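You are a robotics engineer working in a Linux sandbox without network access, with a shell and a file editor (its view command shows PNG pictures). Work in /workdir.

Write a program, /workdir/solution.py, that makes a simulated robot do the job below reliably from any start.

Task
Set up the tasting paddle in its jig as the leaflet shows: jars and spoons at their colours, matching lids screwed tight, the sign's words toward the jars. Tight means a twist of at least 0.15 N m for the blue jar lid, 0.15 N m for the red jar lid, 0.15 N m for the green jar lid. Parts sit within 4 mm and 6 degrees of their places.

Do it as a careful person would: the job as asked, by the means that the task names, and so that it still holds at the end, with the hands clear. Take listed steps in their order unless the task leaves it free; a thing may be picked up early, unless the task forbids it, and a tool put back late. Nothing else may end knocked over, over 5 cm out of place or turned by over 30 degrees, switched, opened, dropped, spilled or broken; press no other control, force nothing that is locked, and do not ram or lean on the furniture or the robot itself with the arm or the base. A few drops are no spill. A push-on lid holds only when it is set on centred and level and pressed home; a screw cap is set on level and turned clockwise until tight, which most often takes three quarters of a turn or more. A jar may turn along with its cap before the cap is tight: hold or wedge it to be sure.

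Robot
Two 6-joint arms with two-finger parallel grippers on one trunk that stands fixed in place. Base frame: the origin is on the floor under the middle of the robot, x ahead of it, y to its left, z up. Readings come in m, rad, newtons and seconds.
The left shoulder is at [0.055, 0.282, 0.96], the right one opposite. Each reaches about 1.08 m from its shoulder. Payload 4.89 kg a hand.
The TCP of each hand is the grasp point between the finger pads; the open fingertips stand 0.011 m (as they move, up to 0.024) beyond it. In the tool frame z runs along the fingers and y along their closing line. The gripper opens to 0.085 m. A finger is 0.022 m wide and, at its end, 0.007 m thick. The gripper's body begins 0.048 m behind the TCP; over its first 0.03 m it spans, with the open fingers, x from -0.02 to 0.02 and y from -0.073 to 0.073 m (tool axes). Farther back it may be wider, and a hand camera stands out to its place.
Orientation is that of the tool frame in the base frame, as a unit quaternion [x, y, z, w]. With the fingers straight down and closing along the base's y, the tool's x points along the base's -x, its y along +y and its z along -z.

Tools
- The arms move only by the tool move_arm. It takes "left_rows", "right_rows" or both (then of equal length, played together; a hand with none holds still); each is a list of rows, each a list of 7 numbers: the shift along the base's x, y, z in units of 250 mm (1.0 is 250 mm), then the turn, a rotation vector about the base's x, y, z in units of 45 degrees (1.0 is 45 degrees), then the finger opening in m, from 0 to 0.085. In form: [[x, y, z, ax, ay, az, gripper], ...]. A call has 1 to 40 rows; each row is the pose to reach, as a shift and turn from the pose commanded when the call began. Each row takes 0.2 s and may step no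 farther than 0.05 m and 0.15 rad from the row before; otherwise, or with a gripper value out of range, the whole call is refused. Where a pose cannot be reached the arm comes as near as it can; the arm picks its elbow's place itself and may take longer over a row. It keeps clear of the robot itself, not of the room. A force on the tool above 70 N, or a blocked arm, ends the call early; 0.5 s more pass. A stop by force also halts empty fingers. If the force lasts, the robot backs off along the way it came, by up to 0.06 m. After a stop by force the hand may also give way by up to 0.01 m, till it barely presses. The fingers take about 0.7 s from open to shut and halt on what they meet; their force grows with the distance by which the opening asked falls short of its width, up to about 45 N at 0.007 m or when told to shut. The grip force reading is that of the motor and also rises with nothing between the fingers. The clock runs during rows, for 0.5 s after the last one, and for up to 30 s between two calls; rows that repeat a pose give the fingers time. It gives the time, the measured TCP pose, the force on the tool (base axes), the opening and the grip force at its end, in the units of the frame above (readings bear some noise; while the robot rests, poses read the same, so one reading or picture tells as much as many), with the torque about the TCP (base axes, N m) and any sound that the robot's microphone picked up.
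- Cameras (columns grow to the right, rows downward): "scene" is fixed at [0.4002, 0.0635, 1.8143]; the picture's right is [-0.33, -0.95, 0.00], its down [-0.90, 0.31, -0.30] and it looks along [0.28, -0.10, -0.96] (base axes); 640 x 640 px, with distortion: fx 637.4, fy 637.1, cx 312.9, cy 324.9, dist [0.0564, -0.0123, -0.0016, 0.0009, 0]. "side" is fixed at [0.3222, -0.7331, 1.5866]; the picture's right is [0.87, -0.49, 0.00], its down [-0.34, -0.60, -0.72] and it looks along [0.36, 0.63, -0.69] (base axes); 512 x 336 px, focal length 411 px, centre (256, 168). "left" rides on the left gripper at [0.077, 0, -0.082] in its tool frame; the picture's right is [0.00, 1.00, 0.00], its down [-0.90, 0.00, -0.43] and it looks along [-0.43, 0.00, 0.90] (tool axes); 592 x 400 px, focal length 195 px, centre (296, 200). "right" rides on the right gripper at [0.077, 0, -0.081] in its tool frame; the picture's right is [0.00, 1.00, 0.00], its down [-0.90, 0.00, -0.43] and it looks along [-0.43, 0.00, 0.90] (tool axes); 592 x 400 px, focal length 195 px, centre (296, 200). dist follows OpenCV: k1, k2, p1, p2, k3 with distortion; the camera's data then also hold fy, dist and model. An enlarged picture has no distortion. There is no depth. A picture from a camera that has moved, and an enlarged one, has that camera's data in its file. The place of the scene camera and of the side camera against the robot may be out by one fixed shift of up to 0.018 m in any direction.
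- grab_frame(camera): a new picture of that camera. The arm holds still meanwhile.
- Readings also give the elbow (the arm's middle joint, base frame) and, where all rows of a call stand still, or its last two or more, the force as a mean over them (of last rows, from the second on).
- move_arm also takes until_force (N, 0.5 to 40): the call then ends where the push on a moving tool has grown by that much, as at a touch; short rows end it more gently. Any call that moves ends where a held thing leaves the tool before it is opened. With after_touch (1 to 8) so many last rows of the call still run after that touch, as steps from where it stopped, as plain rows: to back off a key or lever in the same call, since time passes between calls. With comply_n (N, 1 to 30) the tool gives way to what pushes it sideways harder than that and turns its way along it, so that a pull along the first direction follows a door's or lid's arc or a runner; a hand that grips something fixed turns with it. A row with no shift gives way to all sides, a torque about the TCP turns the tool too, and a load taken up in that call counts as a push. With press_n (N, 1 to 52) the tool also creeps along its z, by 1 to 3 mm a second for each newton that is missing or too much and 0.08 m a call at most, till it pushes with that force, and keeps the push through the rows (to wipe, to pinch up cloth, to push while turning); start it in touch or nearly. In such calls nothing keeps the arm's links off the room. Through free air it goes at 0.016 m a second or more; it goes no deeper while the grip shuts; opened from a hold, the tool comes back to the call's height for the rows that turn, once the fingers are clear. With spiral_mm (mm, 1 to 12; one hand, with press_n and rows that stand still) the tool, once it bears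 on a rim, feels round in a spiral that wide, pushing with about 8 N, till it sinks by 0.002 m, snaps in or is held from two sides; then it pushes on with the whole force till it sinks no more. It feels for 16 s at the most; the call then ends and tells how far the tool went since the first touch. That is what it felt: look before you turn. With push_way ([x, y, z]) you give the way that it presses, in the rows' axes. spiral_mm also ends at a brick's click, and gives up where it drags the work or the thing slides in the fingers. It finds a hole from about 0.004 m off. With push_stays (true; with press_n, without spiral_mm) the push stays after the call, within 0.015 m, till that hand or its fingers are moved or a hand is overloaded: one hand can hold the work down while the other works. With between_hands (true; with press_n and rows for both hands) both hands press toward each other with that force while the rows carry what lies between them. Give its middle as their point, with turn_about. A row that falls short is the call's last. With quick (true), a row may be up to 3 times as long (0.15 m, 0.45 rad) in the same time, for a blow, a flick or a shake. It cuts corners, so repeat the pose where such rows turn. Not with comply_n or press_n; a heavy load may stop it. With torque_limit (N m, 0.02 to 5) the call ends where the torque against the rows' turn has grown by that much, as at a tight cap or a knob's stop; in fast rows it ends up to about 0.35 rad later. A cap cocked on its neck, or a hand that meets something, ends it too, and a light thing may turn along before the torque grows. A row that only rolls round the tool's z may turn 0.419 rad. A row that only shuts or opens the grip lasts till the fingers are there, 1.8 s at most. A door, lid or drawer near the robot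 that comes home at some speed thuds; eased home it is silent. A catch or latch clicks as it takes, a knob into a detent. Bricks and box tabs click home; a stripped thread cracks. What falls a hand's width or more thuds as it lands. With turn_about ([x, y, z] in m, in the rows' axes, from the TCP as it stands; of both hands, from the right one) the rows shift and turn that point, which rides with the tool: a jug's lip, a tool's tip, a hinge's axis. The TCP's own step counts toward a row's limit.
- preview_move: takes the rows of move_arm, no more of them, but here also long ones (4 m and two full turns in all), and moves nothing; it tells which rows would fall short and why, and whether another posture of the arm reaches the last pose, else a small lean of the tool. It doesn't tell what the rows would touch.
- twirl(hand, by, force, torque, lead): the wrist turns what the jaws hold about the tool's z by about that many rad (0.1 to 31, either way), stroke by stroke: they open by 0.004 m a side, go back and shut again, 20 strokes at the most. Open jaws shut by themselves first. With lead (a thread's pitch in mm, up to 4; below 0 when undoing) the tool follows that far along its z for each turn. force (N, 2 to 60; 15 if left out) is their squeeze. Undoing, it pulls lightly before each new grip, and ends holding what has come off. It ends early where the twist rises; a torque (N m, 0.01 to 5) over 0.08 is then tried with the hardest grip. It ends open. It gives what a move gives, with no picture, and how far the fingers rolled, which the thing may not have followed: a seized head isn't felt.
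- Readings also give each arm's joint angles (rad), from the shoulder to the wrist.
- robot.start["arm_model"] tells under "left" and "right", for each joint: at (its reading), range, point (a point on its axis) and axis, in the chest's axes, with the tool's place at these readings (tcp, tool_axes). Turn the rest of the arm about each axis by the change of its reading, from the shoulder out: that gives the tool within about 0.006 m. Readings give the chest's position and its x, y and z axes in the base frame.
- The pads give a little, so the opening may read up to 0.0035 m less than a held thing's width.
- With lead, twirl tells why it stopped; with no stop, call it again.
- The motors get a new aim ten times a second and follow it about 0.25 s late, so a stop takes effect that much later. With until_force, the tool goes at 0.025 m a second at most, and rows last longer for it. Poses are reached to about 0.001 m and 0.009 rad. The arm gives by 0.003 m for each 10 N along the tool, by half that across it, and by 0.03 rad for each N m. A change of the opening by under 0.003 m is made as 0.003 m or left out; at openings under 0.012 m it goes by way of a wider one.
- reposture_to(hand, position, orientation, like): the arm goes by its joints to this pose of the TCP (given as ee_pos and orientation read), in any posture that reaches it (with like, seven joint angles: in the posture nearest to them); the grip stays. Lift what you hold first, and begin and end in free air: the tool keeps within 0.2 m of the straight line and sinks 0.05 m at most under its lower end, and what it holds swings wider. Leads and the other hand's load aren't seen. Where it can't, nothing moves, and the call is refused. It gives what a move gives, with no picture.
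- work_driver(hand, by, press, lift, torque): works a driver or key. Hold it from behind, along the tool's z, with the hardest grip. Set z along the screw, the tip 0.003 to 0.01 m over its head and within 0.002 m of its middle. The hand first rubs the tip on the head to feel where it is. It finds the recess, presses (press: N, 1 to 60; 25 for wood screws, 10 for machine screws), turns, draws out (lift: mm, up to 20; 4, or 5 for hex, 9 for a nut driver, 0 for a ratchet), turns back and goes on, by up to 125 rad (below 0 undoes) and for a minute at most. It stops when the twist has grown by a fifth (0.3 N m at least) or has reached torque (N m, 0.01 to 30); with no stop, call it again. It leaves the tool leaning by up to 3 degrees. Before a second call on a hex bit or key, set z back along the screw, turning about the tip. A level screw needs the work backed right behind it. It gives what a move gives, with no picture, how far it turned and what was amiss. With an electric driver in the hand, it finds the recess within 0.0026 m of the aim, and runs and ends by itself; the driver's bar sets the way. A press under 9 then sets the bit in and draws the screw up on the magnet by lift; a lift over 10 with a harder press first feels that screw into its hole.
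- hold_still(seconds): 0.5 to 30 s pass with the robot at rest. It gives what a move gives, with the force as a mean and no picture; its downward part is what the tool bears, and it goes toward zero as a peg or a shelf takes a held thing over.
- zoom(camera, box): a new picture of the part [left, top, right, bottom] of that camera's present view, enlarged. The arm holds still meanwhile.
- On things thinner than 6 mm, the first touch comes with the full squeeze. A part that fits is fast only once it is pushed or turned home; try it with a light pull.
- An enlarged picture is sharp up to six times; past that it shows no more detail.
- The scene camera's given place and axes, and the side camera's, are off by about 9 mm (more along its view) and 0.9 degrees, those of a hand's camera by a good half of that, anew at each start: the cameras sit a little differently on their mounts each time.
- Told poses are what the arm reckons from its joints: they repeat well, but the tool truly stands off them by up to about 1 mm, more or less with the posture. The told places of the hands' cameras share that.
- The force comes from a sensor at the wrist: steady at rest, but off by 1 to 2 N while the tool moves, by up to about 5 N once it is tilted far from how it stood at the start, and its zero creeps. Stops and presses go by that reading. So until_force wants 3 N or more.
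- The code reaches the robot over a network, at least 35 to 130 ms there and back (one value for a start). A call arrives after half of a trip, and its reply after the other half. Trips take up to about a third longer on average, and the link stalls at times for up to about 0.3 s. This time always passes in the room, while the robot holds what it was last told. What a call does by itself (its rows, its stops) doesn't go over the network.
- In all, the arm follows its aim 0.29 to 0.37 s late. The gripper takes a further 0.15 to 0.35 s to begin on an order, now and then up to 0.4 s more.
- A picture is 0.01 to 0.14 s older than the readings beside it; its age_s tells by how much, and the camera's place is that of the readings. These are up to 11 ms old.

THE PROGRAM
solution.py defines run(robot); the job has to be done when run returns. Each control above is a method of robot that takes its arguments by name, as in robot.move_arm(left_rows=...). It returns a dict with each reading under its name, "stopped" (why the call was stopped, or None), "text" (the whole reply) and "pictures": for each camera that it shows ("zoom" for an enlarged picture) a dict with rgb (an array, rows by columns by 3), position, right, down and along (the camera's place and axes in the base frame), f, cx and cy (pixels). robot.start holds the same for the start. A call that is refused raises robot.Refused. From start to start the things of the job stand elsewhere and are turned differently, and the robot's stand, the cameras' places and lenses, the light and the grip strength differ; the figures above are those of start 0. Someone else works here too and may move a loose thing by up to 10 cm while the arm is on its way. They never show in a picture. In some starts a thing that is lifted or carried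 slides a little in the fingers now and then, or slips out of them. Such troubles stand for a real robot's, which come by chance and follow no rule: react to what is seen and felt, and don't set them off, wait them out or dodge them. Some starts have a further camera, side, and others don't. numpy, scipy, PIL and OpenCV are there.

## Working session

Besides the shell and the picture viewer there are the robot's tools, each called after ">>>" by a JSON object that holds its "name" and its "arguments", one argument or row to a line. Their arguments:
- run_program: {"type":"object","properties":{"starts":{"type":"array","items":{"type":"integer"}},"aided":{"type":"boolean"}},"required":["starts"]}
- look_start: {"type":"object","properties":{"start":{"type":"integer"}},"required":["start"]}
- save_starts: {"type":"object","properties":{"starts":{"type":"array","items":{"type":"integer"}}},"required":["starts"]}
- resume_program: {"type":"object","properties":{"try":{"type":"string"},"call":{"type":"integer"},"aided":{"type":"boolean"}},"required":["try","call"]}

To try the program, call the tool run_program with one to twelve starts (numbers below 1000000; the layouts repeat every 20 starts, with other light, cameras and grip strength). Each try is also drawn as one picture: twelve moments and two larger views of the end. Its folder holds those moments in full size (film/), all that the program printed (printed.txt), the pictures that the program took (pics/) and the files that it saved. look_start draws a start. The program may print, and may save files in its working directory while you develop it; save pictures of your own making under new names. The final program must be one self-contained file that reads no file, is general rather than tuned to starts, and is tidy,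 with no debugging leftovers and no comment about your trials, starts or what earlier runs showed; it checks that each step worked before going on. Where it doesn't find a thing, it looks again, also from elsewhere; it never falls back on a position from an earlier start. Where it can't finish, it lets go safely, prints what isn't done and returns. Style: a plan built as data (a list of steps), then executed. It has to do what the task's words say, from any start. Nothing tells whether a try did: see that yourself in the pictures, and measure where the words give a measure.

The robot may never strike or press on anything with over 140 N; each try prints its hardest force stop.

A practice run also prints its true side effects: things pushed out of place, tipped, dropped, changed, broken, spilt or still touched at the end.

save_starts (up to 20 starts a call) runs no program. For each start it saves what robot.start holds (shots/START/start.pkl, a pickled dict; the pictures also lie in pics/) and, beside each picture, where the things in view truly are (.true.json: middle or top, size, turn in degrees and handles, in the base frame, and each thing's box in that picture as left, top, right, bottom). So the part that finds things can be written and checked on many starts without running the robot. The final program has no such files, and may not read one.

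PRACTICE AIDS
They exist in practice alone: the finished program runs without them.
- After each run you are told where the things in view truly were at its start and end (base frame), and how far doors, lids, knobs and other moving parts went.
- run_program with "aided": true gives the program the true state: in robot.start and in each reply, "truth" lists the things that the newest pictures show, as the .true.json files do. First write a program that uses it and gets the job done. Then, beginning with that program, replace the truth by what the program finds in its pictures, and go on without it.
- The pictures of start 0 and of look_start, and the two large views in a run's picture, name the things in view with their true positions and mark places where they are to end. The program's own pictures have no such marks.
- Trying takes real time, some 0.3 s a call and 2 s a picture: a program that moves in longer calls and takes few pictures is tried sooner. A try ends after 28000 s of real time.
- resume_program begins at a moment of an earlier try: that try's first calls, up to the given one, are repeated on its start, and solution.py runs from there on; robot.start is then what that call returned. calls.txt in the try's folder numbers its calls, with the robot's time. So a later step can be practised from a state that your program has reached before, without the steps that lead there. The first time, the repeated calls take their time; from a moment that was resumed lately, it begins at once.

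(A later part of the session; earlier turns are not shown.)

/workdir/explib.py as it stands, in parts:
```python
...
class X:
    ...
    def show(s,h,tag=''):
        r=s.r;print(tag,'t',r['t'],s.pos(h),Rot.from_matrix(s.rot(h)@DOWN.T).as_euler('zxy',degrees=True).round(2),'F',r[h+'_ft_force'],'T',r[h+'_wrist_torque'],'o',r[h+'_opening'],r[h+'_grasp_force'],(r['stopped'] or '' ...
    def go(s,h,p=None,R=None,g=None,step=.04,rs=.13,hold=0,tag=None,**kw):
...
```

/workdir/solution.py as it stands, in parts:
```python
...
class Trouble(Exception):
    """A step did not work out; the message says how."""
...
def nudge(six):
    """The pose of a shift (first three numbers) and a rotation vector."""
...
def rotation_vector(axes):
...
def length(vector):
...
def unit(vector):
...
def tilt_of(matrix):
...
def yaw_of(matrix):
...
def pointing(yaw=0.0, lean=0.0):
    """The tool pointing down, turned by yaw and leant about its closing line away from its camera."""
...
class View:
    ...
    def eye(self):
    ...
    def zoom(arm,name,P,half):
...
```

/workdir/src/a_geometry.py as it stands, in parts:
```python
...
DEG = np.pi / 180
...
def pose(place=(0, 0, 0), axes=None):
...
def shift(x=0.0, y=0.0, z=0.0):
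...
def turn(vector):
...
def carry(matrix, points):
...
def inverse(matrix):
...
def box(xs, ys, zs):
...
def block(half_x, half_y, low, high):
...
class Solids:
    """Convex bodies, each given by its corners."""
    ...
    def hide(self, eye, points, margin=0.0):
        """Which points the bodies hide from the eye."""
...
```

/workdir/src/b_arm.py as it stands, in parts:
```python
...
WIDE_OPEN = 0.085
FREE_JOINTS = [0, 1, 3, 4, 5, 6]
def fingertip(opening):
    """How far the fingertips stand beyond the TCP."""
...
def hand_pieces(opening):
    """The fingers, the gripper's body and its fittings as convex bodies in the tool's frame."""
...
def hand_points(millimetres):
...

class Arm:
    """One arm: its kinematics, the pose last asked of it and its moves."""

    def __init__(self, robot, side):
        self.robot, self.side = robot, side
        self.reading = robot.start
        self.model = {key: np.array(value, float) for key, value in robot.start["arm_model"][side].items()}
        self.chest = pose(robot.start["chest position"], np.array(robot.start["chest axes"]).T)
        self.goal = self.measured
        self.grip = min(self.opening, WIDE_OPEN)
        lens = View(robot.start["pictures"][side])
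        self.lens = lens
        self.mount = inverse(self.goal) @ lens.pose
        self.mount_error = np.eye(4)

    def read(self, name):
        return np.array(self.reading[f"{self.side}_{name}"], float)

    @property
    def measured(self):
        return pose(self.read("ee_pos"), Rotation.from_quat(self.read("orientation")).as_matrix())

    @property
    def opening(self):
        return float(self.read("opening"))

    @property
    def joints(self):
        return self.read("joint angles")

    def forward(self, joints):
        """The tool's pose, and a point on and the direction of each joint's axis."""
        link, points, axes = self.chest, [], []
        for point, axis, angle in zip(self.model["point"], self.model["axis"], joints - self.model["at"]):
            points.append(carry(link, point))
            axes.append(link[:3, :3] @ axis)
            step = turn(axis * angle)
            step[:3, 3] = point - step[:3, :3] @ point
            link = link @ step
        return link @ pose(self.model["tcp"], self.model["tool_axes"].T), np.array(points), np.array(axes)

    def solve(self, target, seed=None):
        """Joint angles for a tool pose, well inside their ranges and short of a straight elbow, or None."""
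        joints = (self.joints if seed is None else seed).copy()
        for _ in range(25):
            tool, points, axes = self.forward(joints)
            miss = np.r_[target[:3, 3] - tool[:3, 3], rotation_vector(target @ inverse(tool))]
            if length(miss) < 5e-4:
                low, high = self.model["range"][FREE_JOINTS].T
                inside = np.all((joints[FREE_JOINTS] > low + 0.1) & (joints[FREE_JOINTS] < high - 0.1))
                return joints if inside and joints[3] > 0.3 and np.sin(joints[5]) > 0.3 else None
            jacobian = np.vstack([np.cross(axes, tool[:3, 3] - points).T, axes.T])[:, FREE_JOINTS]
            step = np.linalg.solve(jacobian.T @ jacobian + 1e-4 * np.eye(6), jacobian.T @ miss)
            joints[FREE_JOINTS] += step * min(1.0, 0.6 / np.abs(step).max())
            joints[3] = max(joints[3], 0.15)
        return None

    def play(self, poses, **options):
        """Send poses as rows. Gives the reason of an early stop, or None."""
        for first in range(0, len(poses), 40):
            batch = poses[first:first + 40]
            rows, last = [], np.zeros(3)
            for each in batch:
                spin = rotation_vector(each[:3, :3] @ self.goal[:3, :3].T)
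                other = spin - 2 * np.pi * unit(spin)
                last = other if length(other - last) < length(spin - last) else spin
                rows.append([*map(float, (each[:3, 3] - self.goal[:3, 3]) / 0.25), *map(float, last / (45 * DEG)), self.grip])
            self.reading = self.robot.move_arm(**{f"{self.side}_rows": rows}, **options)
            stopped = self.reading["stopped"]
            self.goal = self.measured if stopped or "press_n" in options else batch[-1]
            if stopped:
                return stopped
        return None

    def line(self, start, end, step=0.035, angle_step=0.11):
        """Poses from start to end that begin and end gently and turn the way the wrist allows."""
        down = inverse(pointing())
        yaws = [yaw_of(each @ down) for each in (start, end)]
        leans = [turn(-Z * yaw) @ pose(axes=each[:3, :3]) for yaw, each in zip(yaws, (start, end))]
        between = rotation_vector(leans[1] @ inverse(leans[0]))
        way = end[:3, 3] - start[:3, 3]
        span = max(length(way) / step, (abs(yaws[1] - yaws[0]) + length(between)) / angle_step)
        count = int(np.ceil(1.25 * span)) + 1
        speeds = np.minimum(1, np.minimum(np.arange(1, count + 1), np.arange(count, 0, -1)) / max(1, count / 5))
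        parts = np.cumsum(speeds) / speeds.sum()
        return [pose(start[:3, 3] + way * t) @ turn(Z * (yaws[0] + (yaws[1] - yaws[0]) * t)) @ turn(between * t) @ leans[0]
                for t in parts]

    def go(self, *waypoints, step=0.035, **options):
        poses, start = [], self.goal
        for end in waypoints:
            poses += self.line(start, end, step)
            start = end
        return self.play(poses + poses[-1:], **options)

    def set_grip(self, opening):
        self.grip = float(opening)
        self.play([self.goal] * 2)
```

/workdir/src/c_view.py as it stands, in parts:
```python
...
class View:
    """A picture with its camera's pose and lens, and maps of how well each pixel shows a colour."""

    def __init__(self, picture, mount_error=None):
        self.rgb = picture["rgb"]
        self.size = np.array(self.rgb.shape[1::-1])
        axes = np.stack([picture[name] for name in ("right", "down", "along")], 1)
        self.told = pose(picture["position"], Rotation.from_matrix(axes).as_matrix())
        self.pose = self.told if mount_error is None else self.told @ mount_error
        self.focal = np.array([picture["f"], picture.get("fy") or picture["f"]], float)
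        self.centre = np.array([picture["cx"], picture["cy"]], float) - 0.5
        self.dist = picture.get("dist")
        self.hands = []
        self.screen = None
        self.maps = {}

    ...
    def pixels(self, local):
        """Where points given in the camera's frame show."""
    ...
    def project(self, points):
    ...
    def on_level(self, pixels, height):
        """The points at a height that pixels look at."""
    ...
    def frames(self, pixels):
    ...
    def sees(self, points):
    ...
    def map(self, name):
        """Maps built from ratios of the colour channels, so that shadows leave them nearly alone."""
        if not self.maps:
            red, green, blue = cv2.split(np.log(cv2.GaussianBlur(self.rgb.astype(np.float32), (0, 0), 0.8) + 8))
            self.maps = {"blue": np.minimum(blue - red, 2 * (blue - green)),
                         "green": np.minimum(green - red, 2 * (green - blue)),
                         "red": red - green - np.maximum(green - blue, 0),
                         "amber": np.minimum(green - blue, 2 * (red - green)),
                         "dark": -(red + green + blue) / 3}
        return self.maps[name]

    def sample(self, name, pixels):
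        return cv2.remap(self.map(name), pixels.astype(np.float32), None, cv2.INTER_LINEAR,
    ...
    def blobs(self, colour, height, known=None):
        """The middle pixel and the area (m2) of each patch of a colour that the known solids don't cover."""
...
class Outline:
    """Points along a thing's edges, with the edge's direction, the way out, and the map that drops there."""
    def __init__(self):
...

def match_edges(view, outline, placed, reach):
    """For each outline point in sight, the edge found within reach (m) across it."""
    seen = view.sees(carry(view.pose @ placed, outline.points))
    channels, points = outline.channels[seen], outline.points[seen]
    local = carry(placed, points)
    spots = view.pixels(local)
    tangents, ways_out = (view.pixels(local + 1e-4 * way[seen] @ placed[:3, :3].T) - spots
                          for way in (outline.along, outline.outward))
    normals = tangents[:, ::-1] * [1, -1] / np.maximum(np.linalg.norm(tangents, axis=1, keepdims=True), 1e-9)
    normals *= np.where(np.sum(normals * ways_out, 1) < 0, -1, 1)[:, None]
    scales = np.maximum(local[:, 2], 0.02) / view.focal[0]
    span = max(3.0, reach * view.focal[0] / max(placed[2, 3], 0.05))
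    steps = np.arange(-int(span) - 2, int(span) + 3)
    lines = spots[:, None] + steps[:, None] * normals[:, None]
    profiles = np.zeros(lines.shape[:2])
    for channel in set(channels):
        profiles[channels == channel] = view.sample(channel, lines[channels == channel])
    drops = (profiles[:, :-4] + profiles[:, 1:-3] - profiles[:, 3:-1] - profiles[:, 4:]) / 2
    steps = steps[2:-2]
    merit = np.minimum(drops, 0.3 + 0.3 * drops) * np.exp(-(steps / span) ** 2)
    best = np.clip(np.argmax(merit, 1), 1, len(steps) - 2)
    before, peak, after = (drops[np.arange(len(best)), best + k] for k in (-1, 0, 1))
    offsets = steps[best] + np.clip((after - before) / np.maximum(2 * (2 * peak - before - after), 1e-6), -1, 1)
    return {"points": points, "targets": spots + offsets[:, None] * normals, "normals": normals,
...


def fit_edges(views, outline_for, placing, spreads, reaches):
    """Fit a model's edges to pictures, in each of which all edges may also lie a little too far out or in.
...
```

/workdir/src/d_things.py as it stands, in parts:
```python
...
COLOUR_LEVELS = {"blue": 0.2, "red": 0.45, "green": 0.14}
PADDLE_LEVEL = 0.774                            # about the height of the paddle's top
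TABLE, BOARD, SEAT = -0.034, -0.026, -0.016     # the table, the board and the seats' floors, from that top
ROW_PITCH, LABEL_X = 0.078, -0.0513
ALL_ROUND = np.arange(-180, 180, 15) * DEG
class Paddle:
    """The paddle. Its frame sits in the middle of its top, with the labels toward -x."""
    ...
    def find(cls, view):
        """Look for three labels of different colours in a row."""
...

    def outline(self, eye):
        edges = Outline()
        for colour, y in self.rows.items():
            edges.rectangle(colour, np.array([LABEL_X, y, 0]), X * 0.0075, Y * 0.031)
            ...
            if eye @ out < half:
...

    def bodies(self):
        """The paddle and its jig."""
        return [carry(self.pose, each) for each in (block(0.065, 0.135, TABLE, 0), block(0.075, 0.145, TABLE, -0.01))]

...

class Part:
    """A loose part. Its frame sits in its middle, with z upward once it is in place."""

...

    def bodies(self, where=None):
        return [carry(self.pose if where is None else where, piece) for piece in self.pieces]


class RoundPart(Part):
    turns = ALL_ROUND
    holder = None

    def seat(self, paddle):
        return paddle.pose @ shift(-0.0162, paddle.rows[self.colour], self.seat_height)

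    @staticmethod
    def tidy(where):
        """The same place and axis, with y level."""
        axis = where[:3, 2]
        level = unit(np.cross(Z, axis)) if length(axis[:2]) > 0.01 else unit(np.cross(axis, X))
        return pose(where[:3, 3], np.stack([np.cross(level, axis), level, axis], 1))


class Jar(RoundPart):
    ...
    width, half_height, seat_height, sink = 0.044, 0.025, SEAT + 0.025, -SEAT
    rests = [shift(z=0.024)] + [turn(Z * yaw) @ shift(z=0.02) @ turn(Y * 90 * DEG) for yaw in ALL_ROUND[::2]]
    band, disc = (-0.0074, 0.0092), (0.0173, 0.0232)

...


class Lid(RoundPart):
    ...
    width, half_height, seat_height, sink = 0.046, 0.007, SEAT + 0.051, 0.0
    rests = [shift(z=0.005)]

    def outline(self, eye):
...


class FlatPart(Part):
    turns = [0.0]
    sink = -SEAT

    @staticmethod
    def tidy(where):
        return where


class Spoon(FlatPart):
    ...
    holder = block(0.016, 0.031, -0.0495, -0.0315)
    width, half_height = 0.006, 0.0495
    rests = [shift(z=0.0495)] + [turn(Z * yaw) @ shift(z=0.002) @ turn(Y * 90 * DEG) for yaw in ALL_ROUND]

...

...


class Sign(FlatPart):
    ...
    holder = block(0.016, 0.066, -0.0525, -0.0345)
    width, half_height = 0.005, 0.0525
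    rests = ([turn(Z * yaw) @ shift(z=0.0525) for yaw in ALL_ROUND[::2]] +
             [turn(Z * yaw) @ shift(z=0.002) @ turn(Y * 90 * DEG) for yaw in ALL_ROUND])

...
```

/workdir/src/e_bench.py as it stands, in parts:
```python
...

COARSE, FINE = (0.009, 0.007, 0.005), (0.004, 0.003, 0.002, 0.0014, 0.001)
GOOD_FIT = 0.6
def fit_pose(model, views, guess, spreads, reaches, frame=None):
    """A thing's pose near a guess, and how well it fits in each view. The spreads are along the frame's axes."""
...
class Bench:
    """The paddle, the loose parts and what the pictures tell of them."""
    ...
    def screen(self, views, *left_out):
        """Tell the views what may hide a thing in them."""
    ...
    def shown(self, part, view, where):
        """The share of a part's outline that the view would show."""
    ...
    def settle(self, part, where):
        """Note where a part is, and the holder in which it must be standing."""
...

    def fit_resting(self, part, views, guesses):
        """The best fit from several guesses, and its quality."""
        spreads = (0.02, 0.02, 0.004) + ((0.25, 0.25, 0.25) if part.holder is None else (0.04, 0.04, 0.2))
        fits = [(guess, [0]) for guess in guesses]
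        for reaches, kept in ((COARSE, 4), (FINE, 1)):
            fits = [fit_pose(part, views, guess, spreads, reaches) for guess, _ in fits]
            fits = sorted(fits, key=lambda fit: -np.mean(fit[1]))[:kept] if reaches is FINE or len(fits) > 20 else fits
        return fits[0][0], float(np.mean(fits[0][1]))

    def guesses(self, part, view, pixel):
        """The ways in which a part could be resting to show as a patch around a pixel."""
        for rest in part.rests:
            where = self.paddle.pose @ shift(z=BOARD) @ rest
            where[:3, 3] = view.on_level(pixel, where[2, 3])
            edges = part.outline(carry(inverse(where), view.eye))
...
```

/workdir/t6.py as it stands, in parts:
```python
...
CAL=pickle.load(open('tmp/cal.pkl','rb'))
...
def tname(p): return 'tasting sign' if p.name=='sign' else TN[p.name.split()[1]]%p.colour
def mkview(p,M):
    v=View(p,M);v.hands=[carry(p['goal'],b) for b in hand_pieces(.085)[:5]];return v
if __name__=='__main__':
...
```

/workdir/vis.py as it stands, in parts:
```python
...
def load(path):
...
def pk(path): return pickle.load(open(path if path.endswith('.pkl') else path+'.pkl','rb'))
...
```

View /workdir/tmp/a.png

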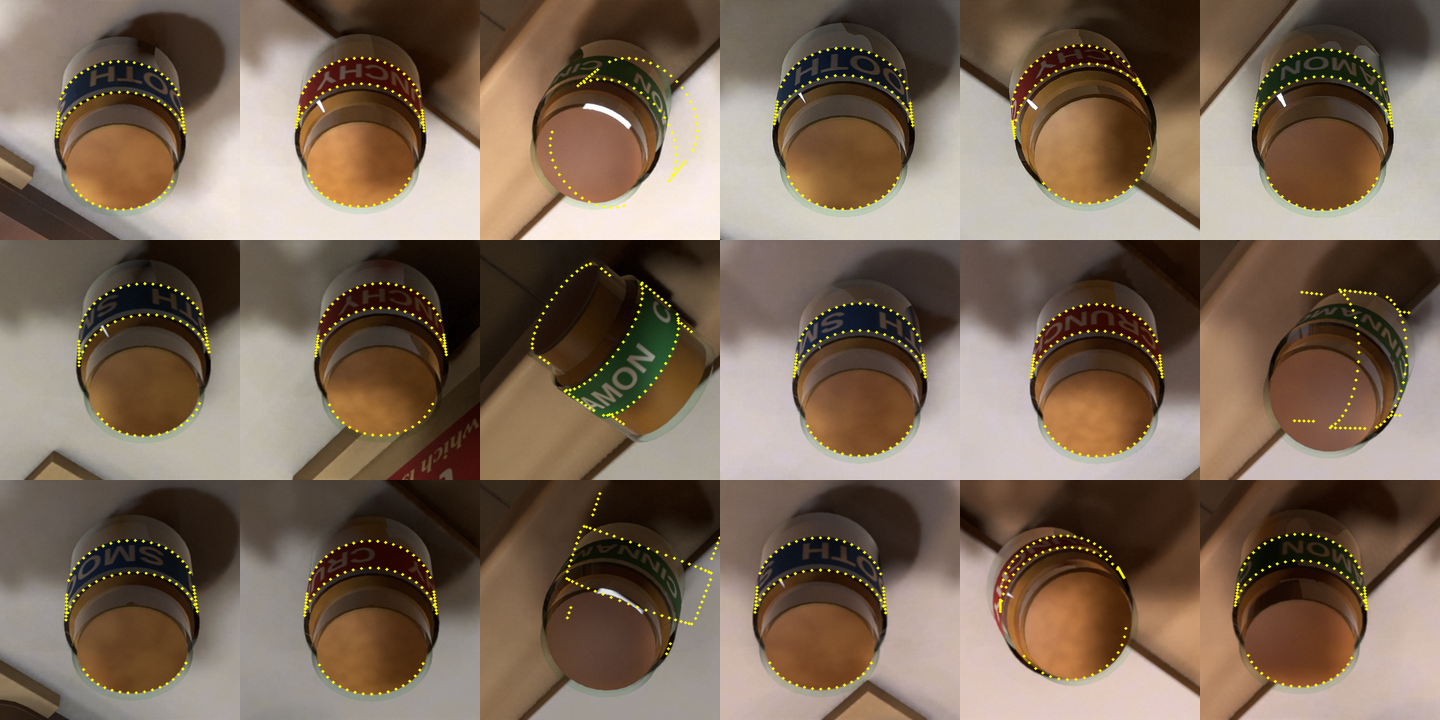

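```bash
cd /workdir && python - <<'EOF'
s=open('src/c_view.py').read()
s=s.replace('''    def __init__(self, picture, mount_error=None):
        self.rgb = picture["rgb"]
''','''    def __init__(self, picture, mount_error=None, white=(1.0, 1.0, 1.0)):
        self.rgb, self.white = picture["rgb"], np.float32(white)
''')
a=s.index("        if not self.maps:");b=s.index("        return self.maps[name]")
s=s[:a]+'''        if not self.maps:
            smooth = cv2.GaussianBlur(self.rgb.astype(np.float32) / self.white, (0, 0), 0.8)
            red, green, blue = cv2.split(np.log(smooth + 8))
            hues = {"blue": np.minimum(blue - red, 2 * (blue - green)),
                    "green": np.minimum(green - red, 2 * (green - blue)),
                    "red": red - green - np.maximum(green - blue, 0),
                    "amber": np.minimum(green - blue, 2 * (red - green))}
            self.maps = {hue: np.maximum(values, -0.1) for hue, values in hues.items()}
            self.maps["dark"] = -(red + green + blue) / 3
'''+s[b:]
a=s.index("def match_edges");b=s.index("    span = max(3.0")
s=s[:a]+'''def trace(view, outline, placed):
    """The outline's points in sight: their maps, places, pixels, ways out in the picture and m per pixel."""
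    seen = view.sees(carry(view.pose @ placed, outline.points))
    local = carry(placed, outline.points[seen])
    spots = view.pixels(local)
    tangents, ways_out = (view.pixels(local + 1e-4 * way[seen] @ placed[:3, :3].T) - spots
                          for way in (outline.along, outline.outward))
    normals = tangents[:, ::-1] * [1, -1] / np.maximum(np.linalg.norm(tangents, axis=1, keepdims=True), 1e-9)
    normals *= np.where(np.sum(normals * ways_out, 1) < 0, -1, 1)[:, None]
    return outline.channels[seen], outline.points[seen], spots, normals, np.maximum(local[:, 2], 0.02) / view.focal[0]


def contrast(view, model, where, shifts):
    """For each shift of a thing from a pose, how much more of its colour lies inside its outline than outside."""
    placed = inverse(view.pose) @ where
    channels, _, spots, normals, scales = trace(view, model.outline(inverse(placed)[:3, 3]), placed)
    moves = view.project(where[:3, 3] + shifts) - view.project(where[:3, 3])
    across = normals * 0.002 / scales[:, None]
    total = np.zeros(len(shifts))
    for channel in set(channels):
        inside, outside = (view.sample(channel, (spots + way)[channels == channel][:, None] + moves) for way in (-across, across))
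        ceiling = 0.8 if channel == "amber" else 0.2 + COLOUR_LEVELS[channel]
        total += (np.minimum(inside, ceiling) - np.minimum(outside, ceiling)).sum(0) / ceiling
    return total / max(len(spots), 20)


def match_edges(view, outline, placed, reach):
    """For each outline point in sight, the edge found within reach (m) across it."""
    channels, points, spots, normals, scales = trace(view, outline, placed)
'''+s[b:]
open('src/c_view.py','w').write(s)

s=open('src/d_things.py').read()
s=s.replace('''    rests = [shift(z=0.024)] + [turn(Z * yaw) @ shift(z=0.02) @ turn(Y * 90 * DEG) for yaw in ALL_ROUND[::2]]
''','''    rests = [shift(z=0.025), shift(z=0.017)] + tipped(0.022, 17 * DEG, 3) + tipped(0.018, 90 * DEG, 1)
''')
s=s.replace("    rests = [shift(z=0.005)]\n","    rests = [shift(z=0.007), shift(z=-0.001)] + tipped(0.005, 18 * DEG, 3)\n")
s=s.replace("[turn(Z * yaw) @ shift(z=0.002) @ turn(Y * 90 * DEG) for yaw in ALL_ROUND]","tipped(0.002, 90 * DEG, 1)")
s=s.replace('''    rests = ([turn(Z * yaw) @ shift(z=0.0525) for yaw in ALL_ROUND[::2]] +
             tipped(0.002, 90 * DEG, 1))''','''    rests = tipped(0.0525, 0, 1) + tipped(0.002, 90 * DEG, 1)''')
s=s.replace('''class Part:''','''def tipped(height, tilt, every):
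    """Ways of resting, tilted toward all sides, with the middle at a height above the board."""
    return [turn(Z * yaw) @ shift(z=height) @ turn(Y * tilt) for yaw in ALL_ROUND[::every]]


class Part:''')
s=s.replace('''    def outline(self, eye):
        edges = Outline()
        for colour, y in self.rows.items():''','''    def white(self, view):
        """The colour cast with which a view shows the white board in front of the paddle."""
        spots = view.project(carry(self.pose, box(np.linspace(-0.15, -0.09, 5), np.linspace(-0.15, 0.15, 15), (BOARD,))))
        columns, rows = spots[view.frames(spots)].astype(int).T
        shades = view.rgb[rows, columns] + 1.0
        return shades / shades.mean(1, keepdims=True)

    def outline(self, eye):
        edges = Outline()
        for colour, y in self.rows.items():''')
open('src/d_things.py','w').write(s)

s=open('src/e_bench.py').read()
a=s.index("    def fit_resting");b=s.index("    def guesses")
s=s[:a]+'''    def fit_resting(self, part, views, guesses):
        """The best fit near any of the guesses, and its quality."""
        shifts = box(np.arange(-7, 8) * 0.002, np.arange(-7, 8) * 0.002, (0,))
        ranked = []
        for guess in guesses:
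            scores = sum(contrast(view, part, guess, shifts) for view in views)
            ranked.append((scores.max(), pose(shifts[scores.argmax()]) @ guess))
        ranked.sort(key=lambda entry: -entry[0])
        spreads = (0.005, 0.005, 0.005) + ((0.15, 0.15, 0.15) if part.holder is None else (0.04, 0.04, 0.15))
        fits = [fit_pose(part, views, guess, spreads, REACHES) for _, guess in ranked[:4]]
        where, shares = max(fits, key=lambda fit: sum(fit[1]))
        return where, float(np.mean(shares))

'''+s[b:]
s=s.replace("COARSE, FINE = (0.009, 0.007, 0.005), (0.004, 0.003, 0.002, 0.0014, 0.001)","REACHES = (0.004, 0.003, 0.002, 0.0014, 0.001)")
open('src/e_bench.py','w').write(s)
s=open('t6.py').read()
s=s.replace('''def mkview(p,M):
    v=View(p,M);''','''def white(d,s):
    M,Pw=CAL[d,s];P=Paddle(Pw,('blue','red','green'))
    return np.median(np.vstack([P.white(View(pk(f),M)) for f in glob.glob(f'runs/{d}/cal_{s}*.pkl')]),0)
WH={k:white(*k) for k in CAL}
def mkview(p,M):
    v=View(p,M,[WH[k] for k in CAL if CAL[k][0] is M][0]);''')
open('t6.py','w').write(s)
EOF
sed -i 's/FINE/REACHES/' t8.py; echo 'print(WH)' >> t8.py; python t8.py
```

```text
008_start0 lid blue 2 [1330] [-1.4 -0.4 -0.9] 0.89 [0.89 0.81] 0.4 0 0.23
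008_start0 lid red 2 [1331] [-1.6 -0.1 -1.1] 0.98 [0.98 0.97] 0.4 0 0.21
008_start0 lid green 2 [1343] [-1.3 -0.3 -1.4] 0.9 [0.89 0.89] 0.7 0 0.24
008_start7 lid blue 2 [1331] [-2.1 -0.2 -0.9] 0.8 [0.86 0.73] 20.9 20 0.16
008_start7 lid red 2 [1301] [-1.5  0.  -0.8] 0.97 [0.97 0.97] 0.5 0 0.16
008_start7 lid green 2 [1327] [-1.5  0.1 -1. ] 0.92 [0.91 0.91] 0.7 0 0.18
009_start2 lid blue 2 [1350] [-1.4 -0.3  0.2] 0.98 [0.95 0.97] 0.3 0 0.29
009_start2 lid red 2 [1340] [-1.3 -0.1  0.1] 0.98 [0.97 0.97] 0.6 0 0.28
009_start2 lid green 2 [1344] [-1.3 -0.3 -0.2] 0.88 [0.89 0.86] 0.6 0 0.29
009_start4 lid blue 2 [1352] [1.2 0.1 0.9] 0.98 [0.97 0.97] 0.8 0 0.3
009_start4 lid red 2 [1340] [ 1.4 -0.3  0.4] 0.98 [0.97 1.  ] 1.0 0 0.19
009_start4 lid green 2 [1337] [1.2 0.2 0.6] 0.91 [0.91 0.92] 0.6 0 0.18
009_start12 lid blue 2 [1353] [0.2 1.2 0.1] 0.96 [0.94 0.98] 0.5 0 0.17
009_start12 lid red 2 [1345] [-0.1  0.9  0.5] 1.0 [0.97 0.97] 0.7 0 0.18
009_start12 lid green 2 [1342] [0.1 0.9 0.5] 0.95 [0.91 0.95] 0.8 0 0.18
009_start19 lid blue 2 [1336] [0.1 0.7 0.6] 0.8 [0.83 0.73] 22.2 21 0.17
009_start19 lid red 2 [1325] [0.5 0.7 1.2] 0.98 [0.97 0.97] 0.7 0 0.18
009_start19 lid green 2 [1324] [0.6 0.6 1. ] 0.94 [0.92 0.92] 0.6 0 0.17
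008_start0 jar blue 2 [288] [ 0.5 -0.4  0.6] 0.8 [0.73 0.85] 1.9 0 0.37
008_start0 jar red 2 [306] [ 0.6 -0.3  0.1] 0.9 [0.85 0.95] 1.4 0 0.38
008_start0 jar green 2 [184] [-0.2  0.   0.8] 0.65 [0.65 0.61] 15.2 13 0.52
008_start7 jar blue 2 [311] [0.6 1.8 1. ] 0.85 [0.85 0.81] 1.3 0 0.47
008_start7 jar red 2 [178] [0.4 2.  1. ] 0.91 [0.89 0.93] 12.8 13 0.32
008_start7 jar green 2 [317] [0.8 1.7 0.9] 0.89 [0.85 0.87] 1.5 0 0.53
009_start2 jar blue 2 [280] [0.6 0.8 1. ] 0.81 [0.77 0.85] 1.6 0 0.34
009_start2 jar red 2 [837, 287] [0.6 0.6 1.1] 0.83 [0.83 0.79] 2.2 0 0.31
009_start2 jar green 2 [660] [-1.8  0.4  0.8] 0.8 [0.78 0.81] 88.2 90 0.32
009_start4 jar blue 2 [321] [-1.3  0.3  0.5] 0.84 [0.81 0.84] 1.1 0 0.33
009_start4 jar red 2 [314] [-0.9  0.1  0.2] 0.91 [0.89 0.91] 1.6 0 0.3
009_start4 jar green 2 [181] [-1.5  0.1  0.4] 0.69 [0.68 0.67] 23.1 19 0.33
009_start12 jar blue 2 [316] [ 1.5 -0.6  1.4] 0.84 [0.83 0.84] 1.2 0 0.55
009_start12 jar red 2 [317] [ 1.4 -0.4  1.7] 0.93 [0.89 0.93] 1.0 0 0.52
009_start12 jar green 2 [170] [ 1.8 -0.2  1.4] 0.69 [0.65 0.65] 17.4 14 0.3
009_start19 jar blue 2 [298] [ 0.6 -0.8  1.1] 0.8 [0.77 0.8 ] 2.0 0 0.53
009_start19 jar red 2 [126] [-0.2 -0.7  1.6] 0.85 [0.81 0.91] 24.0 23 0.43
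009_start19 jar green 2 [246] [ 0.2 -0.2  1.1] 0.75 [0.76 0.72] 1.8 0 0.3
{('008_start0', 'left'): array([1.0309, 1.    , 0.9672]), ('008_start0', 'right'): array([1.05  , 0.9928, 0.9564]), ('008_start7', 'left'): array([1.0436, 1.0079, 0.9482]), ('008_start7', 'right'): array([1.0539, 1.    , 0.9462]), ('009_start2', 'left'): array([1.0511, 1.0113, 0.9351]), ('009_start2', 'right'): array([1.061 , 0.9964, 0.9411]), ('009_start4', 'left'): array([1.0562, 0.9782, 0.9621]), ('009_start4', 'right'): array([1.0209, 0.9823, 0.9955]), ('009_start12', 'left'): array([1.0548, 1.    , 0.9434]), ('009_start12', 'right'): array([1.0286, 1.    , 0.9713]), ('009_start19', 'left'): array([1.1067, 0.9741, 0.9169]), ('009_start19', 'right'): array([1.0337, 0.9857, 0.9799])}
```

```bash
cd /workdir && python - <<'EOF'
from dv import *
# wall / leaflet geometry from scene pictures
for d,pts in (('008_start7',{'table far-left corner?':(530-512,125),'leaf bl':(797-512,168),'leaf br':(925-512,288)}),('009_start4',{'table front-left':(293,0),'wall':(270,75),'leaf a':(385,757-512),'leaf b':(315,940-512)}),('009_start12',{'table fl':(972-512,612-512)})):
    p=pk(f'runs/{d}/scene');v=View(p);P=np.array(p['truth']['tasting sign']['centre'])*[1,1,0]+[-.073,-.26,.774]
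    print(d,P,{k:v.on_level(np.array(u)/.8,.74)[:2].round(3) for k,u in pts.items()})
EOF
grep -h -i "leaflet\|instruction\|wall" runs/009_start4/*.txt runs/009_start4/*.json 2>/dev/null | head -5 | cut -c1-300; ls runs/009_start4 | head -50
```

```text
008_start7 [0.86  0.025 0.774] {'table far-left corner?': array([0.623, 0.812]), 'leaf bl': array([1.028, 0.263]), 'leaf br': array([ 1.018, -0.152])}
009_start4 [0.71  0.075 0.774] {'table front-left': array([0.446, 0.71 ]), 'wall': array([0.488, 0.527]), 'leaf a': array([0.893, 0.307]), 'leaf b': array([ 0.94 , -0.101])}
009_start12 [0.76  0.125 0.774] {'table fl': array([0.558, 0.907])}
cal_left0.pkl
cal_left1.pkl
cal_left2.pkl
cal_left3.pkl
cal_left4.pkl
cal_left5.pkl
cal_left6.pkl
cal_left7.pkl
cal_right0.pkl
cal_right1.pkl
cal_right2.pkl
cal_right3.pkl
cal_right4.pkl
cal_right5.pkl
cal_right6.pkl
cal_right7.pkl
calls.txt
film
film.png
jar_blue0.pkl
jar_blue1.pkl
jar_green0.pkl
jar_green1.pkl
jar_red0.pkl
jar_red1.pkl
lid_blue0.pkl
lid_blue1.pkl
lid_green0.pkl
lid_green1.pkl
lid_red0.pkl
lid_red1.pkl
over_left.pkl
over_right.pkl
overz_left.pkl
overz_right.pkl
pics
printed.txt
scene.pkl
solution.py
```

```bash
cd /workdir && python - <<'EOF'
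s=open('src/b_arm.py').read()
a=s.index("class Arm:")
s=s[:a]+'''class Arm:
    """One arm: its kinematics, its camera, the pose last asked of it and its moves."""

    def __init__(self, robot, side):
        self.robot, self.side = robot, side
        self.sign = 1 if side == "left" else -1
        self.reading = robot.start
        self.model = {key: np.array(robot.start["arm_model"][side][key], float)
                      for key in ("at", "range", "point", "axis", "tcp", "tool_axes")}
        self.chest = pose(robot.start["chest position"], np.array(robot.start["chest axes"]).T)
        self.goal = self.measured
        self.grip = min(self.opening, WIDE_OPEN)
        self.lens = View(robot.start["pictures"][side])
        self.mount = inverse(self.goal) @ self.lens.pose
        self.mount_error, self.white = np.eye(4), np.ones(3)
        self.rest = shift(0.45, 0.5 * self.sign, 1.05) @ pointing()
        self.load = None        # the part in the fingers, and its pose in the tool's frame

    def read(self, name):
        return np.array(self.reading[f"{self.side}_{name}"], float)

    @property
    def measured(self):
        return pose(self.read("ee_pos"), Rotation.from_quat(self.read("orientation")).as_matrix())

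    @property
    def opening(self):
        return float(self.read("opening"))

    @property
    def joints(self):
        return self.read("joint angles")

    def forward(self, joints):
        """The tool's pose, and a point on and the direction of each joint's axis."""
        link, points, axes = self.chest, [], []
        for point, axis, angle in zip(self.model["point"], self.model["axis"], joints - self.model["at"]):
            points.append(carry(link, point))
            axes.append(link[:3, :3] @ axis)
            step = turn(axis * angle)
            step[:3, 3] = point - step[:3, :3] @ point
            link = link @ step
        return link @ pose(self.model["tcp"], self.model["tool_axes"].T), np.array(points), np.array(axes)

    def solve(self, target):
        """Joint angles for a tool pose, well inside their ranges and short of a straight elbow, or None."""
        joints = self.model["at"].copy()
        joints[6] = joints[0] + yaw_of(target @ inverse(pointing()))
        for _ in range(14):
            tool, points, axes = self.forward(joints)
            miss = np.r_[target[:3, 3] - tool[:3, 3], rotation_vector(target @ inverse(tool))]
            if length(miss) < 5e-4:
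                low, high = self.model["range"][FREE_JOINTS].T
                inside = np.all((joints[FREE_JOINTS] > low + 0.1) & (joints[FREE_JOINTS] < high - 0.1))
                return joints if inside and joints[3] > 0.35 and np.sin(joints[5]) > 0.35 else None
            jacobian = np.vstack([np.cross(axes, tool[:3, 3] - points).T, axes.T])[:, FREE_JOINTS]
            step = np.linalg.solve(jacobian.T @ jacobian + 1e-4 * np.eye(6), jacobian.T @ miss)
            joints[FREE_JOINTS] += step * min(1.0, 0.6 / np.abs(step).max())
            joints[3] = max(joints[3], 0.15)
        return None

    def spine(self, joints):
        """Points along the middle of the links, from the elbow to the gripper."""
        tool, points, _ = self.forward(joints)
        corners = [*points[3:6], carry(tool, -0.242 * Z), carry(tool, -0.15 * Z)]
        return np.vstack([np.linspace(start, end, int(length(end - start) / 0.04) + 2)
                          for start, end in zip(corners, corners[1:])])

    def points(self, opening=None):
        """Points on the hand and on what it holds, in the tool's frame."""
        points = hand_points(round(1000 * (self.opening if opening is None else opening)))
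        return points if self.load is None else np.vstack([points, carry(self.load[1], self.load[0].points)])

    def aim(self, target, yaw, slant, distance):
        """The tool pose in which the camera looks at a point, at a slant from above, with the fingers out of the way."""
        sight = self.mount[:3, :3] @ unit(np.array([0, -0.25, 1]))
        tool = pointing(yaw, slant - np.arctan2(-sight[0], sight[2]))
        return pose(target - tool[:3, :3] @ (self.mount[:3, 3] + sight * distance)) @ tool

    def look(self, target, radius):
        """An enlarged picture of what lies within a radius of a point."""
        local = carry(inverse(self.goal @ self.mount @ self.mount_error), target)
        half = self.lens.size / 2 * np.clip(2 * radius * self.lens.focal[1] / local[2] / self.lens.size[1], 1 / 6, 1)
        middle = np.clip(self.lens.pixels(local), half, self.lens.size - half)
        reply = self.robot.zoom(camera=self.side, box=[int(round(k)) for k in (*(middle - half), *(middle + half))])
        view = View(reply["pictures"]["zoom"], self.mount_error, self.white)
        view.hands = [carry(self.goal, piece) for piece in hand_pieces(self.opening)[:5]]
        return view

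    def play(self, poses, **options):
        """Send poses as rows. Gives the reason of an early stop, or None."""
        for first in range(0, len(poses), 40):
            batch = poses[first:first + 40]
            rows, last = [], np.zeros(3)
            for each in batch:
                spin = rotation_vector(each[:3, :3] @ self.goal[:3, :3].T)
                other = spin - 2 * np.pi * unit(spin)
                last = other if length(other - last) < length(spin - last) else spin
                rows.append([*((each[:3, 3] - self.goal[:3, 3]) / 0.25).tolist(), *(last / (45 * DEG)).tolist(), self.grip])
            self.reading = self.robot.move_arm(**{f"{self.side}_rows": rows}, **options)
            stopped = self.reading["stopped"]
            astray = length(self.measured[:3, 3] - batch[-1][:3, 3]) > 0.015
            self.goal = self.measured if stopped or astray or "press_n" in options else batch[-1]
            if stopped or astray:
                return stopped or "the arm fell short"
        return None

    @staticmethod
    def line(start, end, step=0.035, angle_step=0.11):
        """Poses from start to end that begin and end gently and turn the way the wrist allows."""
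        down = inverse(pointing())
        yaws = [yaw_of(each @ down) for each in (start, end)]
        leans = [turn(-Z * yaw) @ pose(axes=each[:3, :3]) for yaw, each in zip(yaws, (start, end))]
        between = rotation_vector(leans[1] @ inverse(leans[0]))
        way = end[:3, 3] - start[:3, 3]
        span = max(length(way) / step, (abs(yaws[1] - yaws[0]) + length(between)) / angle_step)
        count = int(np.ceil(1.25 * span)) + 1
        speeds = np.minimum(1, np.minimum(np.arange(1, count + 1), np.arange(count, 0, -1)) / max(1, count / 5))
        return [pose(start[:3, 3] + way * t) @ turn(Z * (yaws[0] + (yaws[1] - yaws[0]) * t)) @ turn(between * t) @ leans[0]
                for t in np.cumsum(speeds) / speeds.sum()]

    def go(self, end, step=0.035, **options):
        poses = self.line(self.goal, end, step)
        return self.play(poses + poses[-1:], **options)

    def set_grip(self, opening):
        if abs(opening - self.grip) > 1e-4:
            self.grip = float(opening)
            self.play([self.goal] * 2)
'''
open('src/b_arm.py','w').write(s)

s=open('src/d_things.py').read()
s=s.replace('''    def bodies(self):
        """The paddle and its jig."""''','''    def patches(self, colour):
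        """The label and the tag of a colour."""
        y = self.rows[colour]
        return [carry(self.pose @ shift(LABEL_X, y), block(0.0075, 0.031, -0.001, 0)),
                carry(self.pose @ shift(0.0105, y - 0.034), block(0.0025, 0.007, -0.001, 0))]

    def bodies(self):
        """The paddle and its jig."""''')
s=s.replace('''        return [carry(self.pose if where is None else where, piece) for piece in self.pieces]
''','''        return [carry(self.pose if where is None else where, piece) for piece in self.pieces]

    def grasp(self, yaw, lean, width, lowest):
        """The tool's pose in the part's frame, with the fingers reaching down to a given height."""
        pivot = lowest + 0.008 * np.cos(lean) + 0.011 * abs(np.sin(lean))
        return shift(z=pivot) @ pointing(yaw, lean) @ shift(z=0.008 - fingertip(width))
''')
s=s.replace('''    turns = ALL_ROUND
    holder = None
''','''    turns = ALL_ROUND
    holder = None

    def grasps(self):
        """Groups of grasps, each with its width and cost; those of a group differ only by a turn of the part."""
        for lean in self.leans * DEG:
            yield self.width, abs(lean) / (15 * DEG), [self.grasp(yaw, lean, self.width, self.lowest) for yaw in ALL_ROUND]
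''')
s=s.replace('''        axis = where[:3, 2]
        level = unit(np.cross(Z, axis)) if length(axis[:2]) > 0.01 else unit(np.cross(axis, X))
        return''','''        if tilt_of(where) < 5 * DEG:
            return pose(where[:3, 3])
        axis = where[:3, 2]
        level = unit(np.cross(Z, axis))
        return''').replace('"""The same place and axis, with y level."""','"""The same place and axis with y level; what is nearly upright stands flat."""')
s=s.replace("    band, disc =","    lowest, leans = -0.003, np.array([0, 10, -10, 20, -20, 30, -30, 45, -45, 55, -55])\n    band, disc =")
s=s.replace("tipped(0.005, 18 * DEG, 3)\n","tipped(0.005, 18 * DEG, 3)\n    lowest, leans = -0.004, np.array([0, 10, -10, 20, -20, 30, -30])\n")
s=s.replace('''    turns = [0.0]
    sink = -SEAT
''','''    turns = [0.0]
    sink = -SEAT

    def grasps(self):
        """Groups of one grasp each, with its width and cost."""
        for lean, yaw in product(np.array([0, 10, -10, 20, -20, 30, -30]) * DEG, (90 * DEG, -90 * DEG)):
            yield self.width, abs(lean) / (15 * DEG), [self.grasp(yaw, lean, self.width, self.lowest)]
''')
s=s.replace("    width, half_height = 0.006, 0.0495","    width, half_height, lowest = 0.006, 0.0495, 0.017").replace("    width, half_height = 0.005, 0.0525","    width, half_height, lowest = 0.005, 0.0525, 0.022")
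open('src/d_things.py','w').write(s)

s=open('src/e_bench.py').read()
s=s.rstrip()+'''

    def refit(self, part, views):
        """Fit a part where it was last seen. Gives whether it is still there."""
        self.screen(views, part)
        guesses = [part.pose] + ([] if part.holder is not None else
                                 [pose(part.pose[:3, 3], rest[:3, :3]) for rest in part.rests[1:]])
        where, quality = self.fit_resting(part, views, guesses)
        if quality > GOOD_FIT:
            self.settle(part, where)
        return quality > GOOD_FIT

    def observe(self, views):
        """Check the loose parts that the views should show, and find out what other coloured patches are."""
        unsure = []
        for part in self.parts.values():
            if part.seated:
                continue
            self.screen(views, part)
            if part.pose is not None and min(self.shown(part, view, part.pose) for view in views) > 0.6:
                if self.refit(part, views):
                    continue
                part.pose = None
            unsure.append(part)
        for colour, view in product(COLOUR_LEVELS, views):
            while self.identify([part for part in unsure if part.colour == colour], view, views, unsure):
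                pass

    def identify(self, candidates, view, views, unsure):
        """Find one of the candidates, all of one colour, among the patches that nothing known explains."""
        if not candidates:
            return False
        colour = candidates[0].colour
        known = self.paddle.patches(colour) + [body for part in self.parts.values() for body in
                                               (part.bodies() if part.colour == colour and part.pose is not None else [])]
        for pixel, _ in view.blobs(colour, self.paddle.pose[2, 3], Solids(known))[:6]:
            fits = []
            for part in candidates:
                self.screen(views, part)
                guesses = list(self.guesses(part, view, pixel))
                if guesses:
                    where, quality = self.fit_resting(part, views, guesses)
                    if quality > GOOD_FIT and min(self.shown(part, each, where) for each in views) > 0.5:
                        fits.append((quality, part, where))
            if fits:
                _, part, where = max(fits, key=lambda fit: fit[0])
                self.settle(part, where)
                unsure.remove(part)
                return True
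        return False

    def anchor(self, view):
        """Put a view's pose right by the paddle, so that a part can be measured against its seat."""
        self.screen([view], self.paddle)
        where, (share,) = fit_pose(self.paddle, [view], self.paddle.pose, [0.0015] * 3 + [0.002] * 3, REACHES)
        if share > 0.4:
            view.pose = self.paddle.pose @ inverse(where) @ view.pose
        return share > 0.4
'''
open('src/e_bench.py','w').write(s)
EOF
cat > src/f_moves.py <<'EOF'


# ---------------------------------------------------------------- moving and looking

TRUNK = box((-0.3, 0.19), (-0.5, 0.5), (0, 1.1))
# Where to search, from the paddle's middle, and the way from which to look.
STATIONS = [(-0.05, 0.28, 0), (-0.05, -0.28, 0), (-0.2, 0.25, -60), (-0.2, -0.25, 60), (-0.12, 0.0, 0),
            (-0.08, 0.42, 40), (-0.08, -0.42, -40), (0.03, 0.12, 0), (0.03, -0.12, 0), (-0.1, 0.25, 80), (-0.1, -0.25, -80)]


class Worker:
    """Both arms, with clear moves and looks over the bench."""

    def __init__(self, robot):
        self.robot = robot
        self.arms = [Arm(robot, "left"), Arm(robot, "right")]
        self.bench = None
        self.trunk = Solids([TRUNK])

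    def other(self, arm):
        return self.arms[arm is self.arms[0]]

    def nearest(self, point):
        return self.arms[int(point[1] < 0)]

    def room(self, arm, tool, obstacles, points):
        """The gap that the arm keeps in a tool pose, and its joint angles; the gap is -1 if it is out of reach."""
        placed = carry(tool, points)
        gap = obstacles.gap(placed)
        joints = arm.solve(tool) if gap > 0 else None
        if joints is None:
            return -1.0, None
        spine = arm.spine(joints)
        return min(gap, obstacles.gap(spine) - 0.06, self.trunk.gap(placed), 0.64 - np.abs(spine[:, 1]).max()), joints

    def travel(self, arm, target, *left_out):
        """Go to a tool pose on the lowest way that is clear."""
        start, points = arm.goal, arm.points()
        rises = [0.0] if self.bench is None else [None, 0.0, 0.02, 0.04, 0.07, 0.1, 0.14]
        obstacles = self.bench and self.bench.obstacles(*left_out)
        for rise in rises:
            level = max(start[2, 3], target[2, 3]) + (rise or 0.0)
            corners = [] if rise is None else [shift(z=level - end[2, 3]) @ end for end in (start, target)]
            corners = [start] + corners + [target]
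            if obstacles is None or self.is_clear(corners, points, obstacles):
                break
        poses = [each for a, b in zip(corners, corners[1:]) if not np.allclose(a, b, atol=1e-4)
                 for each in arm.line(a, b, 0.035 if arm.load is None else 0.025)]
        stopped = arm.play(poses + [target])
        if stopped:
            raise Trouble(f"the {arm.side} arm was stopped on its way: {stopped}")

    @staticmethod
    def is_clear(corners, points, obstacles):
        """Whether a way keeps a good gap, which near its ends need be no more than it is there."""
        ends = [(end[:3, 3], obstacles.gap(carry(end, points)) - 0.003) for end in (corners[0], corners[-1])]
        for a, b in zip(corners, corners[1:]):
            for tool in Arm.line(a, b, 0.015):
                wanted = min([0.016] + [gap + 0.2 * length(tool[:3, 3] - place) for place, gap in ends])
                if obstacles.gap(carry(tool, points)) < wanted:
                    return False
        return True

    def park(self, arm):
        if not np.allclose(arm.goal, arm.rest, atol=0.01):
            self.travel(arm, arm.rest)

    def viewpoints(self, arm, target, ways, slants, distance, *left_out):
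        """Tool poses, by the way they look, from which the camera has a free sight of a point."""
        other = self.other(arm)
        hand = [carry(other.goal, piece) for piece in hand_pieces(other.opening)]
        obstacles, sight = self.bench.obstacles(), Solids(self.bench.bodies(self.bench.paddle, *left_out) + hand)
        limbs = np.vstack([other.spine(other.joints), carry(other.goal, other.points()[::20])])
        for way in ways:
            for slant in slants:
                tool = arm.aim(target, way * DEG, slant * DEG, distance)
                gap, joints = self.room(arm, tool, obstacles, arm.points())
                if gap < 0.025 or sight.hide((tool @ arm.mount)[:3, 3], target)[0]:
                    continue
                own = np.vstack([arm.spine(joints), carry(tool, arm.points()[::20])])
                if np.linalg.norm(own[:, None] - limbs, axis=2).min() > 0.12:
                    yield way, tool
                    break

    def look_twice(self, arm, target, radius, distance, way, *left_out):
        """Two views of a point, from either side of a way if they can be had."""
        self.park(self.other(arm))
        views, used = [], []
        for offsets in ((35, 20, 55, 0, 75, 100, -20), (-35, -20, -55, 0, -75, -100, 55, 75, 100)):
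            ways = [way - arm.sign * offset for offset in offsets]
            ways = [each for each in ways if abs(each) < 150 and all(abs(each - taken) > 45 for taken in used)]
            for found, tool in self.viewpoints(arm, target, ways, (46, 36, 55), distance, *left_out):
                self.travel(arm, tool)
                views.append(arm.look(target, radius))
                used.append(found)
                break
        return views

    def search(self, parts):
        """Look over the table until all the parts are found."""
        for x, y, way in STATIONS:
            if all(part.pose is not None for part in parts):
                return
            target = self.bench.paddle.at(x, y, 0)
            views = self.look_twice(self.arms[int(y < 0)], target, 0.17, 0.42, way)
            if len(views) == 2:
                self.bench.observe(views)

    def measure(self, arm, part):
        """Look closely at a loose part. Gives whether it is still about where it was."""
        was = part.pose[:3, 3]
        for way in (0, -50 * arm.sign):
            views = self.look_twice(arm, was, part.half_height + 0.04, 0.26, way, part)
            if len(views) == 2:
                if self.bench.refit(part, views):
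                    return True
                part.pose = None
                self.bench.observe(views)
                if part.pose is not None:
                    return length(part.pose[:3, 3] - was) < 0.03
        part.pose = None
        return False

    def spot_paddle(self):
        """Guesses of where the paddle is: from the fixed cameras, then from the hands'."""
        for camera in ("scene", "side"):
            if camera in self.robot.start["pictures"]:
                yield Paddle.find(View(self.robot.grab_frame(camera=camera)["pictures"][camera]))
        for arm, x in product(self.arms, (0.75, 0.65, 0.85)):
            target = np.array([x, 0.03 * arm.sign, PADDLE_LEVEL])
            self.park(self.other(arm))
            self.travel(arm, shift(z=0.05) @ arm.aim(target, 0, 30 * DEG, 0.42))
            yield Paddle.find(arm.look(target, 0.22))

    def calibrate(self, arm):
        """Learn how the hand's camera sits on its mount, and where the paddle is, from views of the paddle."""
        self.park(self.other(arm))
        paddle, views = self.bench.paddle, []
        for way, slant, distance in ((0, 22, 0.29), (-40, 42, 0.3), (-90, 26, 0.28), (0, 48, 0.32), (0, 6, 0.27),
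                                     (50, 20, 0.28), (90, -8, 0.28)):
            target = paddle.at(-0.015, 0, 0)
            for _, tool in self.viewpoints(arm, target, [way * arm.sign], (slant, slant + 10), distance):
                self.travel(arm, tool)
                views.append(arm.look(target, 0.105 if abs(way) < 45 else 0.13))
                if len(views) == 1:
                    paddle = Paddle.find(views[0]) or paddle
        if len(views) < 4:
            return None

        def placing(numbers):
            where = paddle.pose @ nudge(np.r_[numbers[6:9], 0, 0, numbers[9]])
            return [inverse(view.told @ nudge(numbers[:6])) @ where for view in views]

        numbers, shares = fit_edges(views, paddle.outline, placing, [0.006] * 3 + [0.012] * 3 + [0.01] * 3 + [0.02],
                                    (0.018, 0.014, 0.01, 0.008, 0.006, 0.004, 0.003, 0.002, 0.0015, 0.0015))
        if np.median(shares) < GOOD_FIT:
            return None
        arm.mount_error = nudge(numbers[:6])
        paddle.pose = paddle.pose @ nudge(np.r_[numbers[6:9], 0, 0, numbers[9]])
        for view in views:
            view.pose = view.told @ arm.mount_error
        arm.white = np.median(np.vstack([paddle.white(view) for view in views]), 0)
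        return paddle
EOF
cat > src/g_job.py <<'EOF'


# ---------------------------------------------------------------- the job

APPROACH = 0.05         # how far back the hand waits before it takes a part
HOVER = 0.014           # how far over its seat's rim a part is measured
TIGHT = 0.22            # N m at the wrist, well above the 0.15 that a lid needs
ATTEMPTS = 7


class Job(Worker):
    """The steps of the plan. Each raises Trouble if it can't be done."""

    def find_paddle(self):
        for arm in self.arms:
            self.park(arm)
        for guess in self.spot_paddle():
            if guess is None:
                continue
            self.bench = Bench(guess)
            found = []
            for arm in self.arms:
                paddle = self.calibrate(arm)
                if paddle is None:
                    break
                self.bench.paddle = paddle
                found.append(paddle.pose[:3, 3])
            else:
                paddle.pose[:3, 3] = np.mean(found, 0)
                return
            self.bench = None
        raise Trouble("the paddle was not found")

    def survey(self):
        self.search(self.bench.parts.values())

    def install(self, name):
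        """Bring a part to its seat, and start over from wherever it is if that fails."""
        part, last = self.bench.parts[name], None
        for _ in range(ATTEMPTS):
            try:
                if self.attempt(part):
                    return
            except Trouble as trouble:
                last = trouble
                print(f"{name}: {trouble}")
                self.let_go()
        raise Trouble(last or "it did not get to its seat")

    def attempt(self, part):
        """Move a part once. Gives whether it is in its seat now, rather than on its way."""
        self.search([part])
        if part.pose is None:
            raise Trouble("it was not found")
        arm = self.route(part)[0]
        if not self.measure(arm, part):
            raise Trouble("it is no longer where it was")
        arm, grasp, width, opening, target, direct = self.route(part, arm)
        self.pick(arm, part, grasp, width, opening)
        if not direct:
            self.put_down(arm, target)
            return False
        self.insert(arm, target)
        if isinstance(part, Lid):
            self.screw(arm)
        self.release(arm)
        self.confirm(arm, part)
        return True

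    # ---- choosing how to take a part

    def rate(self, arm, tool, width, obstacles, margins):
        """The cost of holding a part in a tool pose, and the opening with which to come or go."""
        yaw = yaw_of(tool @ inverse(pointing()))
        if abs(yaw) > 140 * DEG or tool[2, 2] > -0.45:
            return np.inf, None
        shut = obstacles.gap(carry(tool, hand_points(round(1000 * width))))
        if shut < 0.001:
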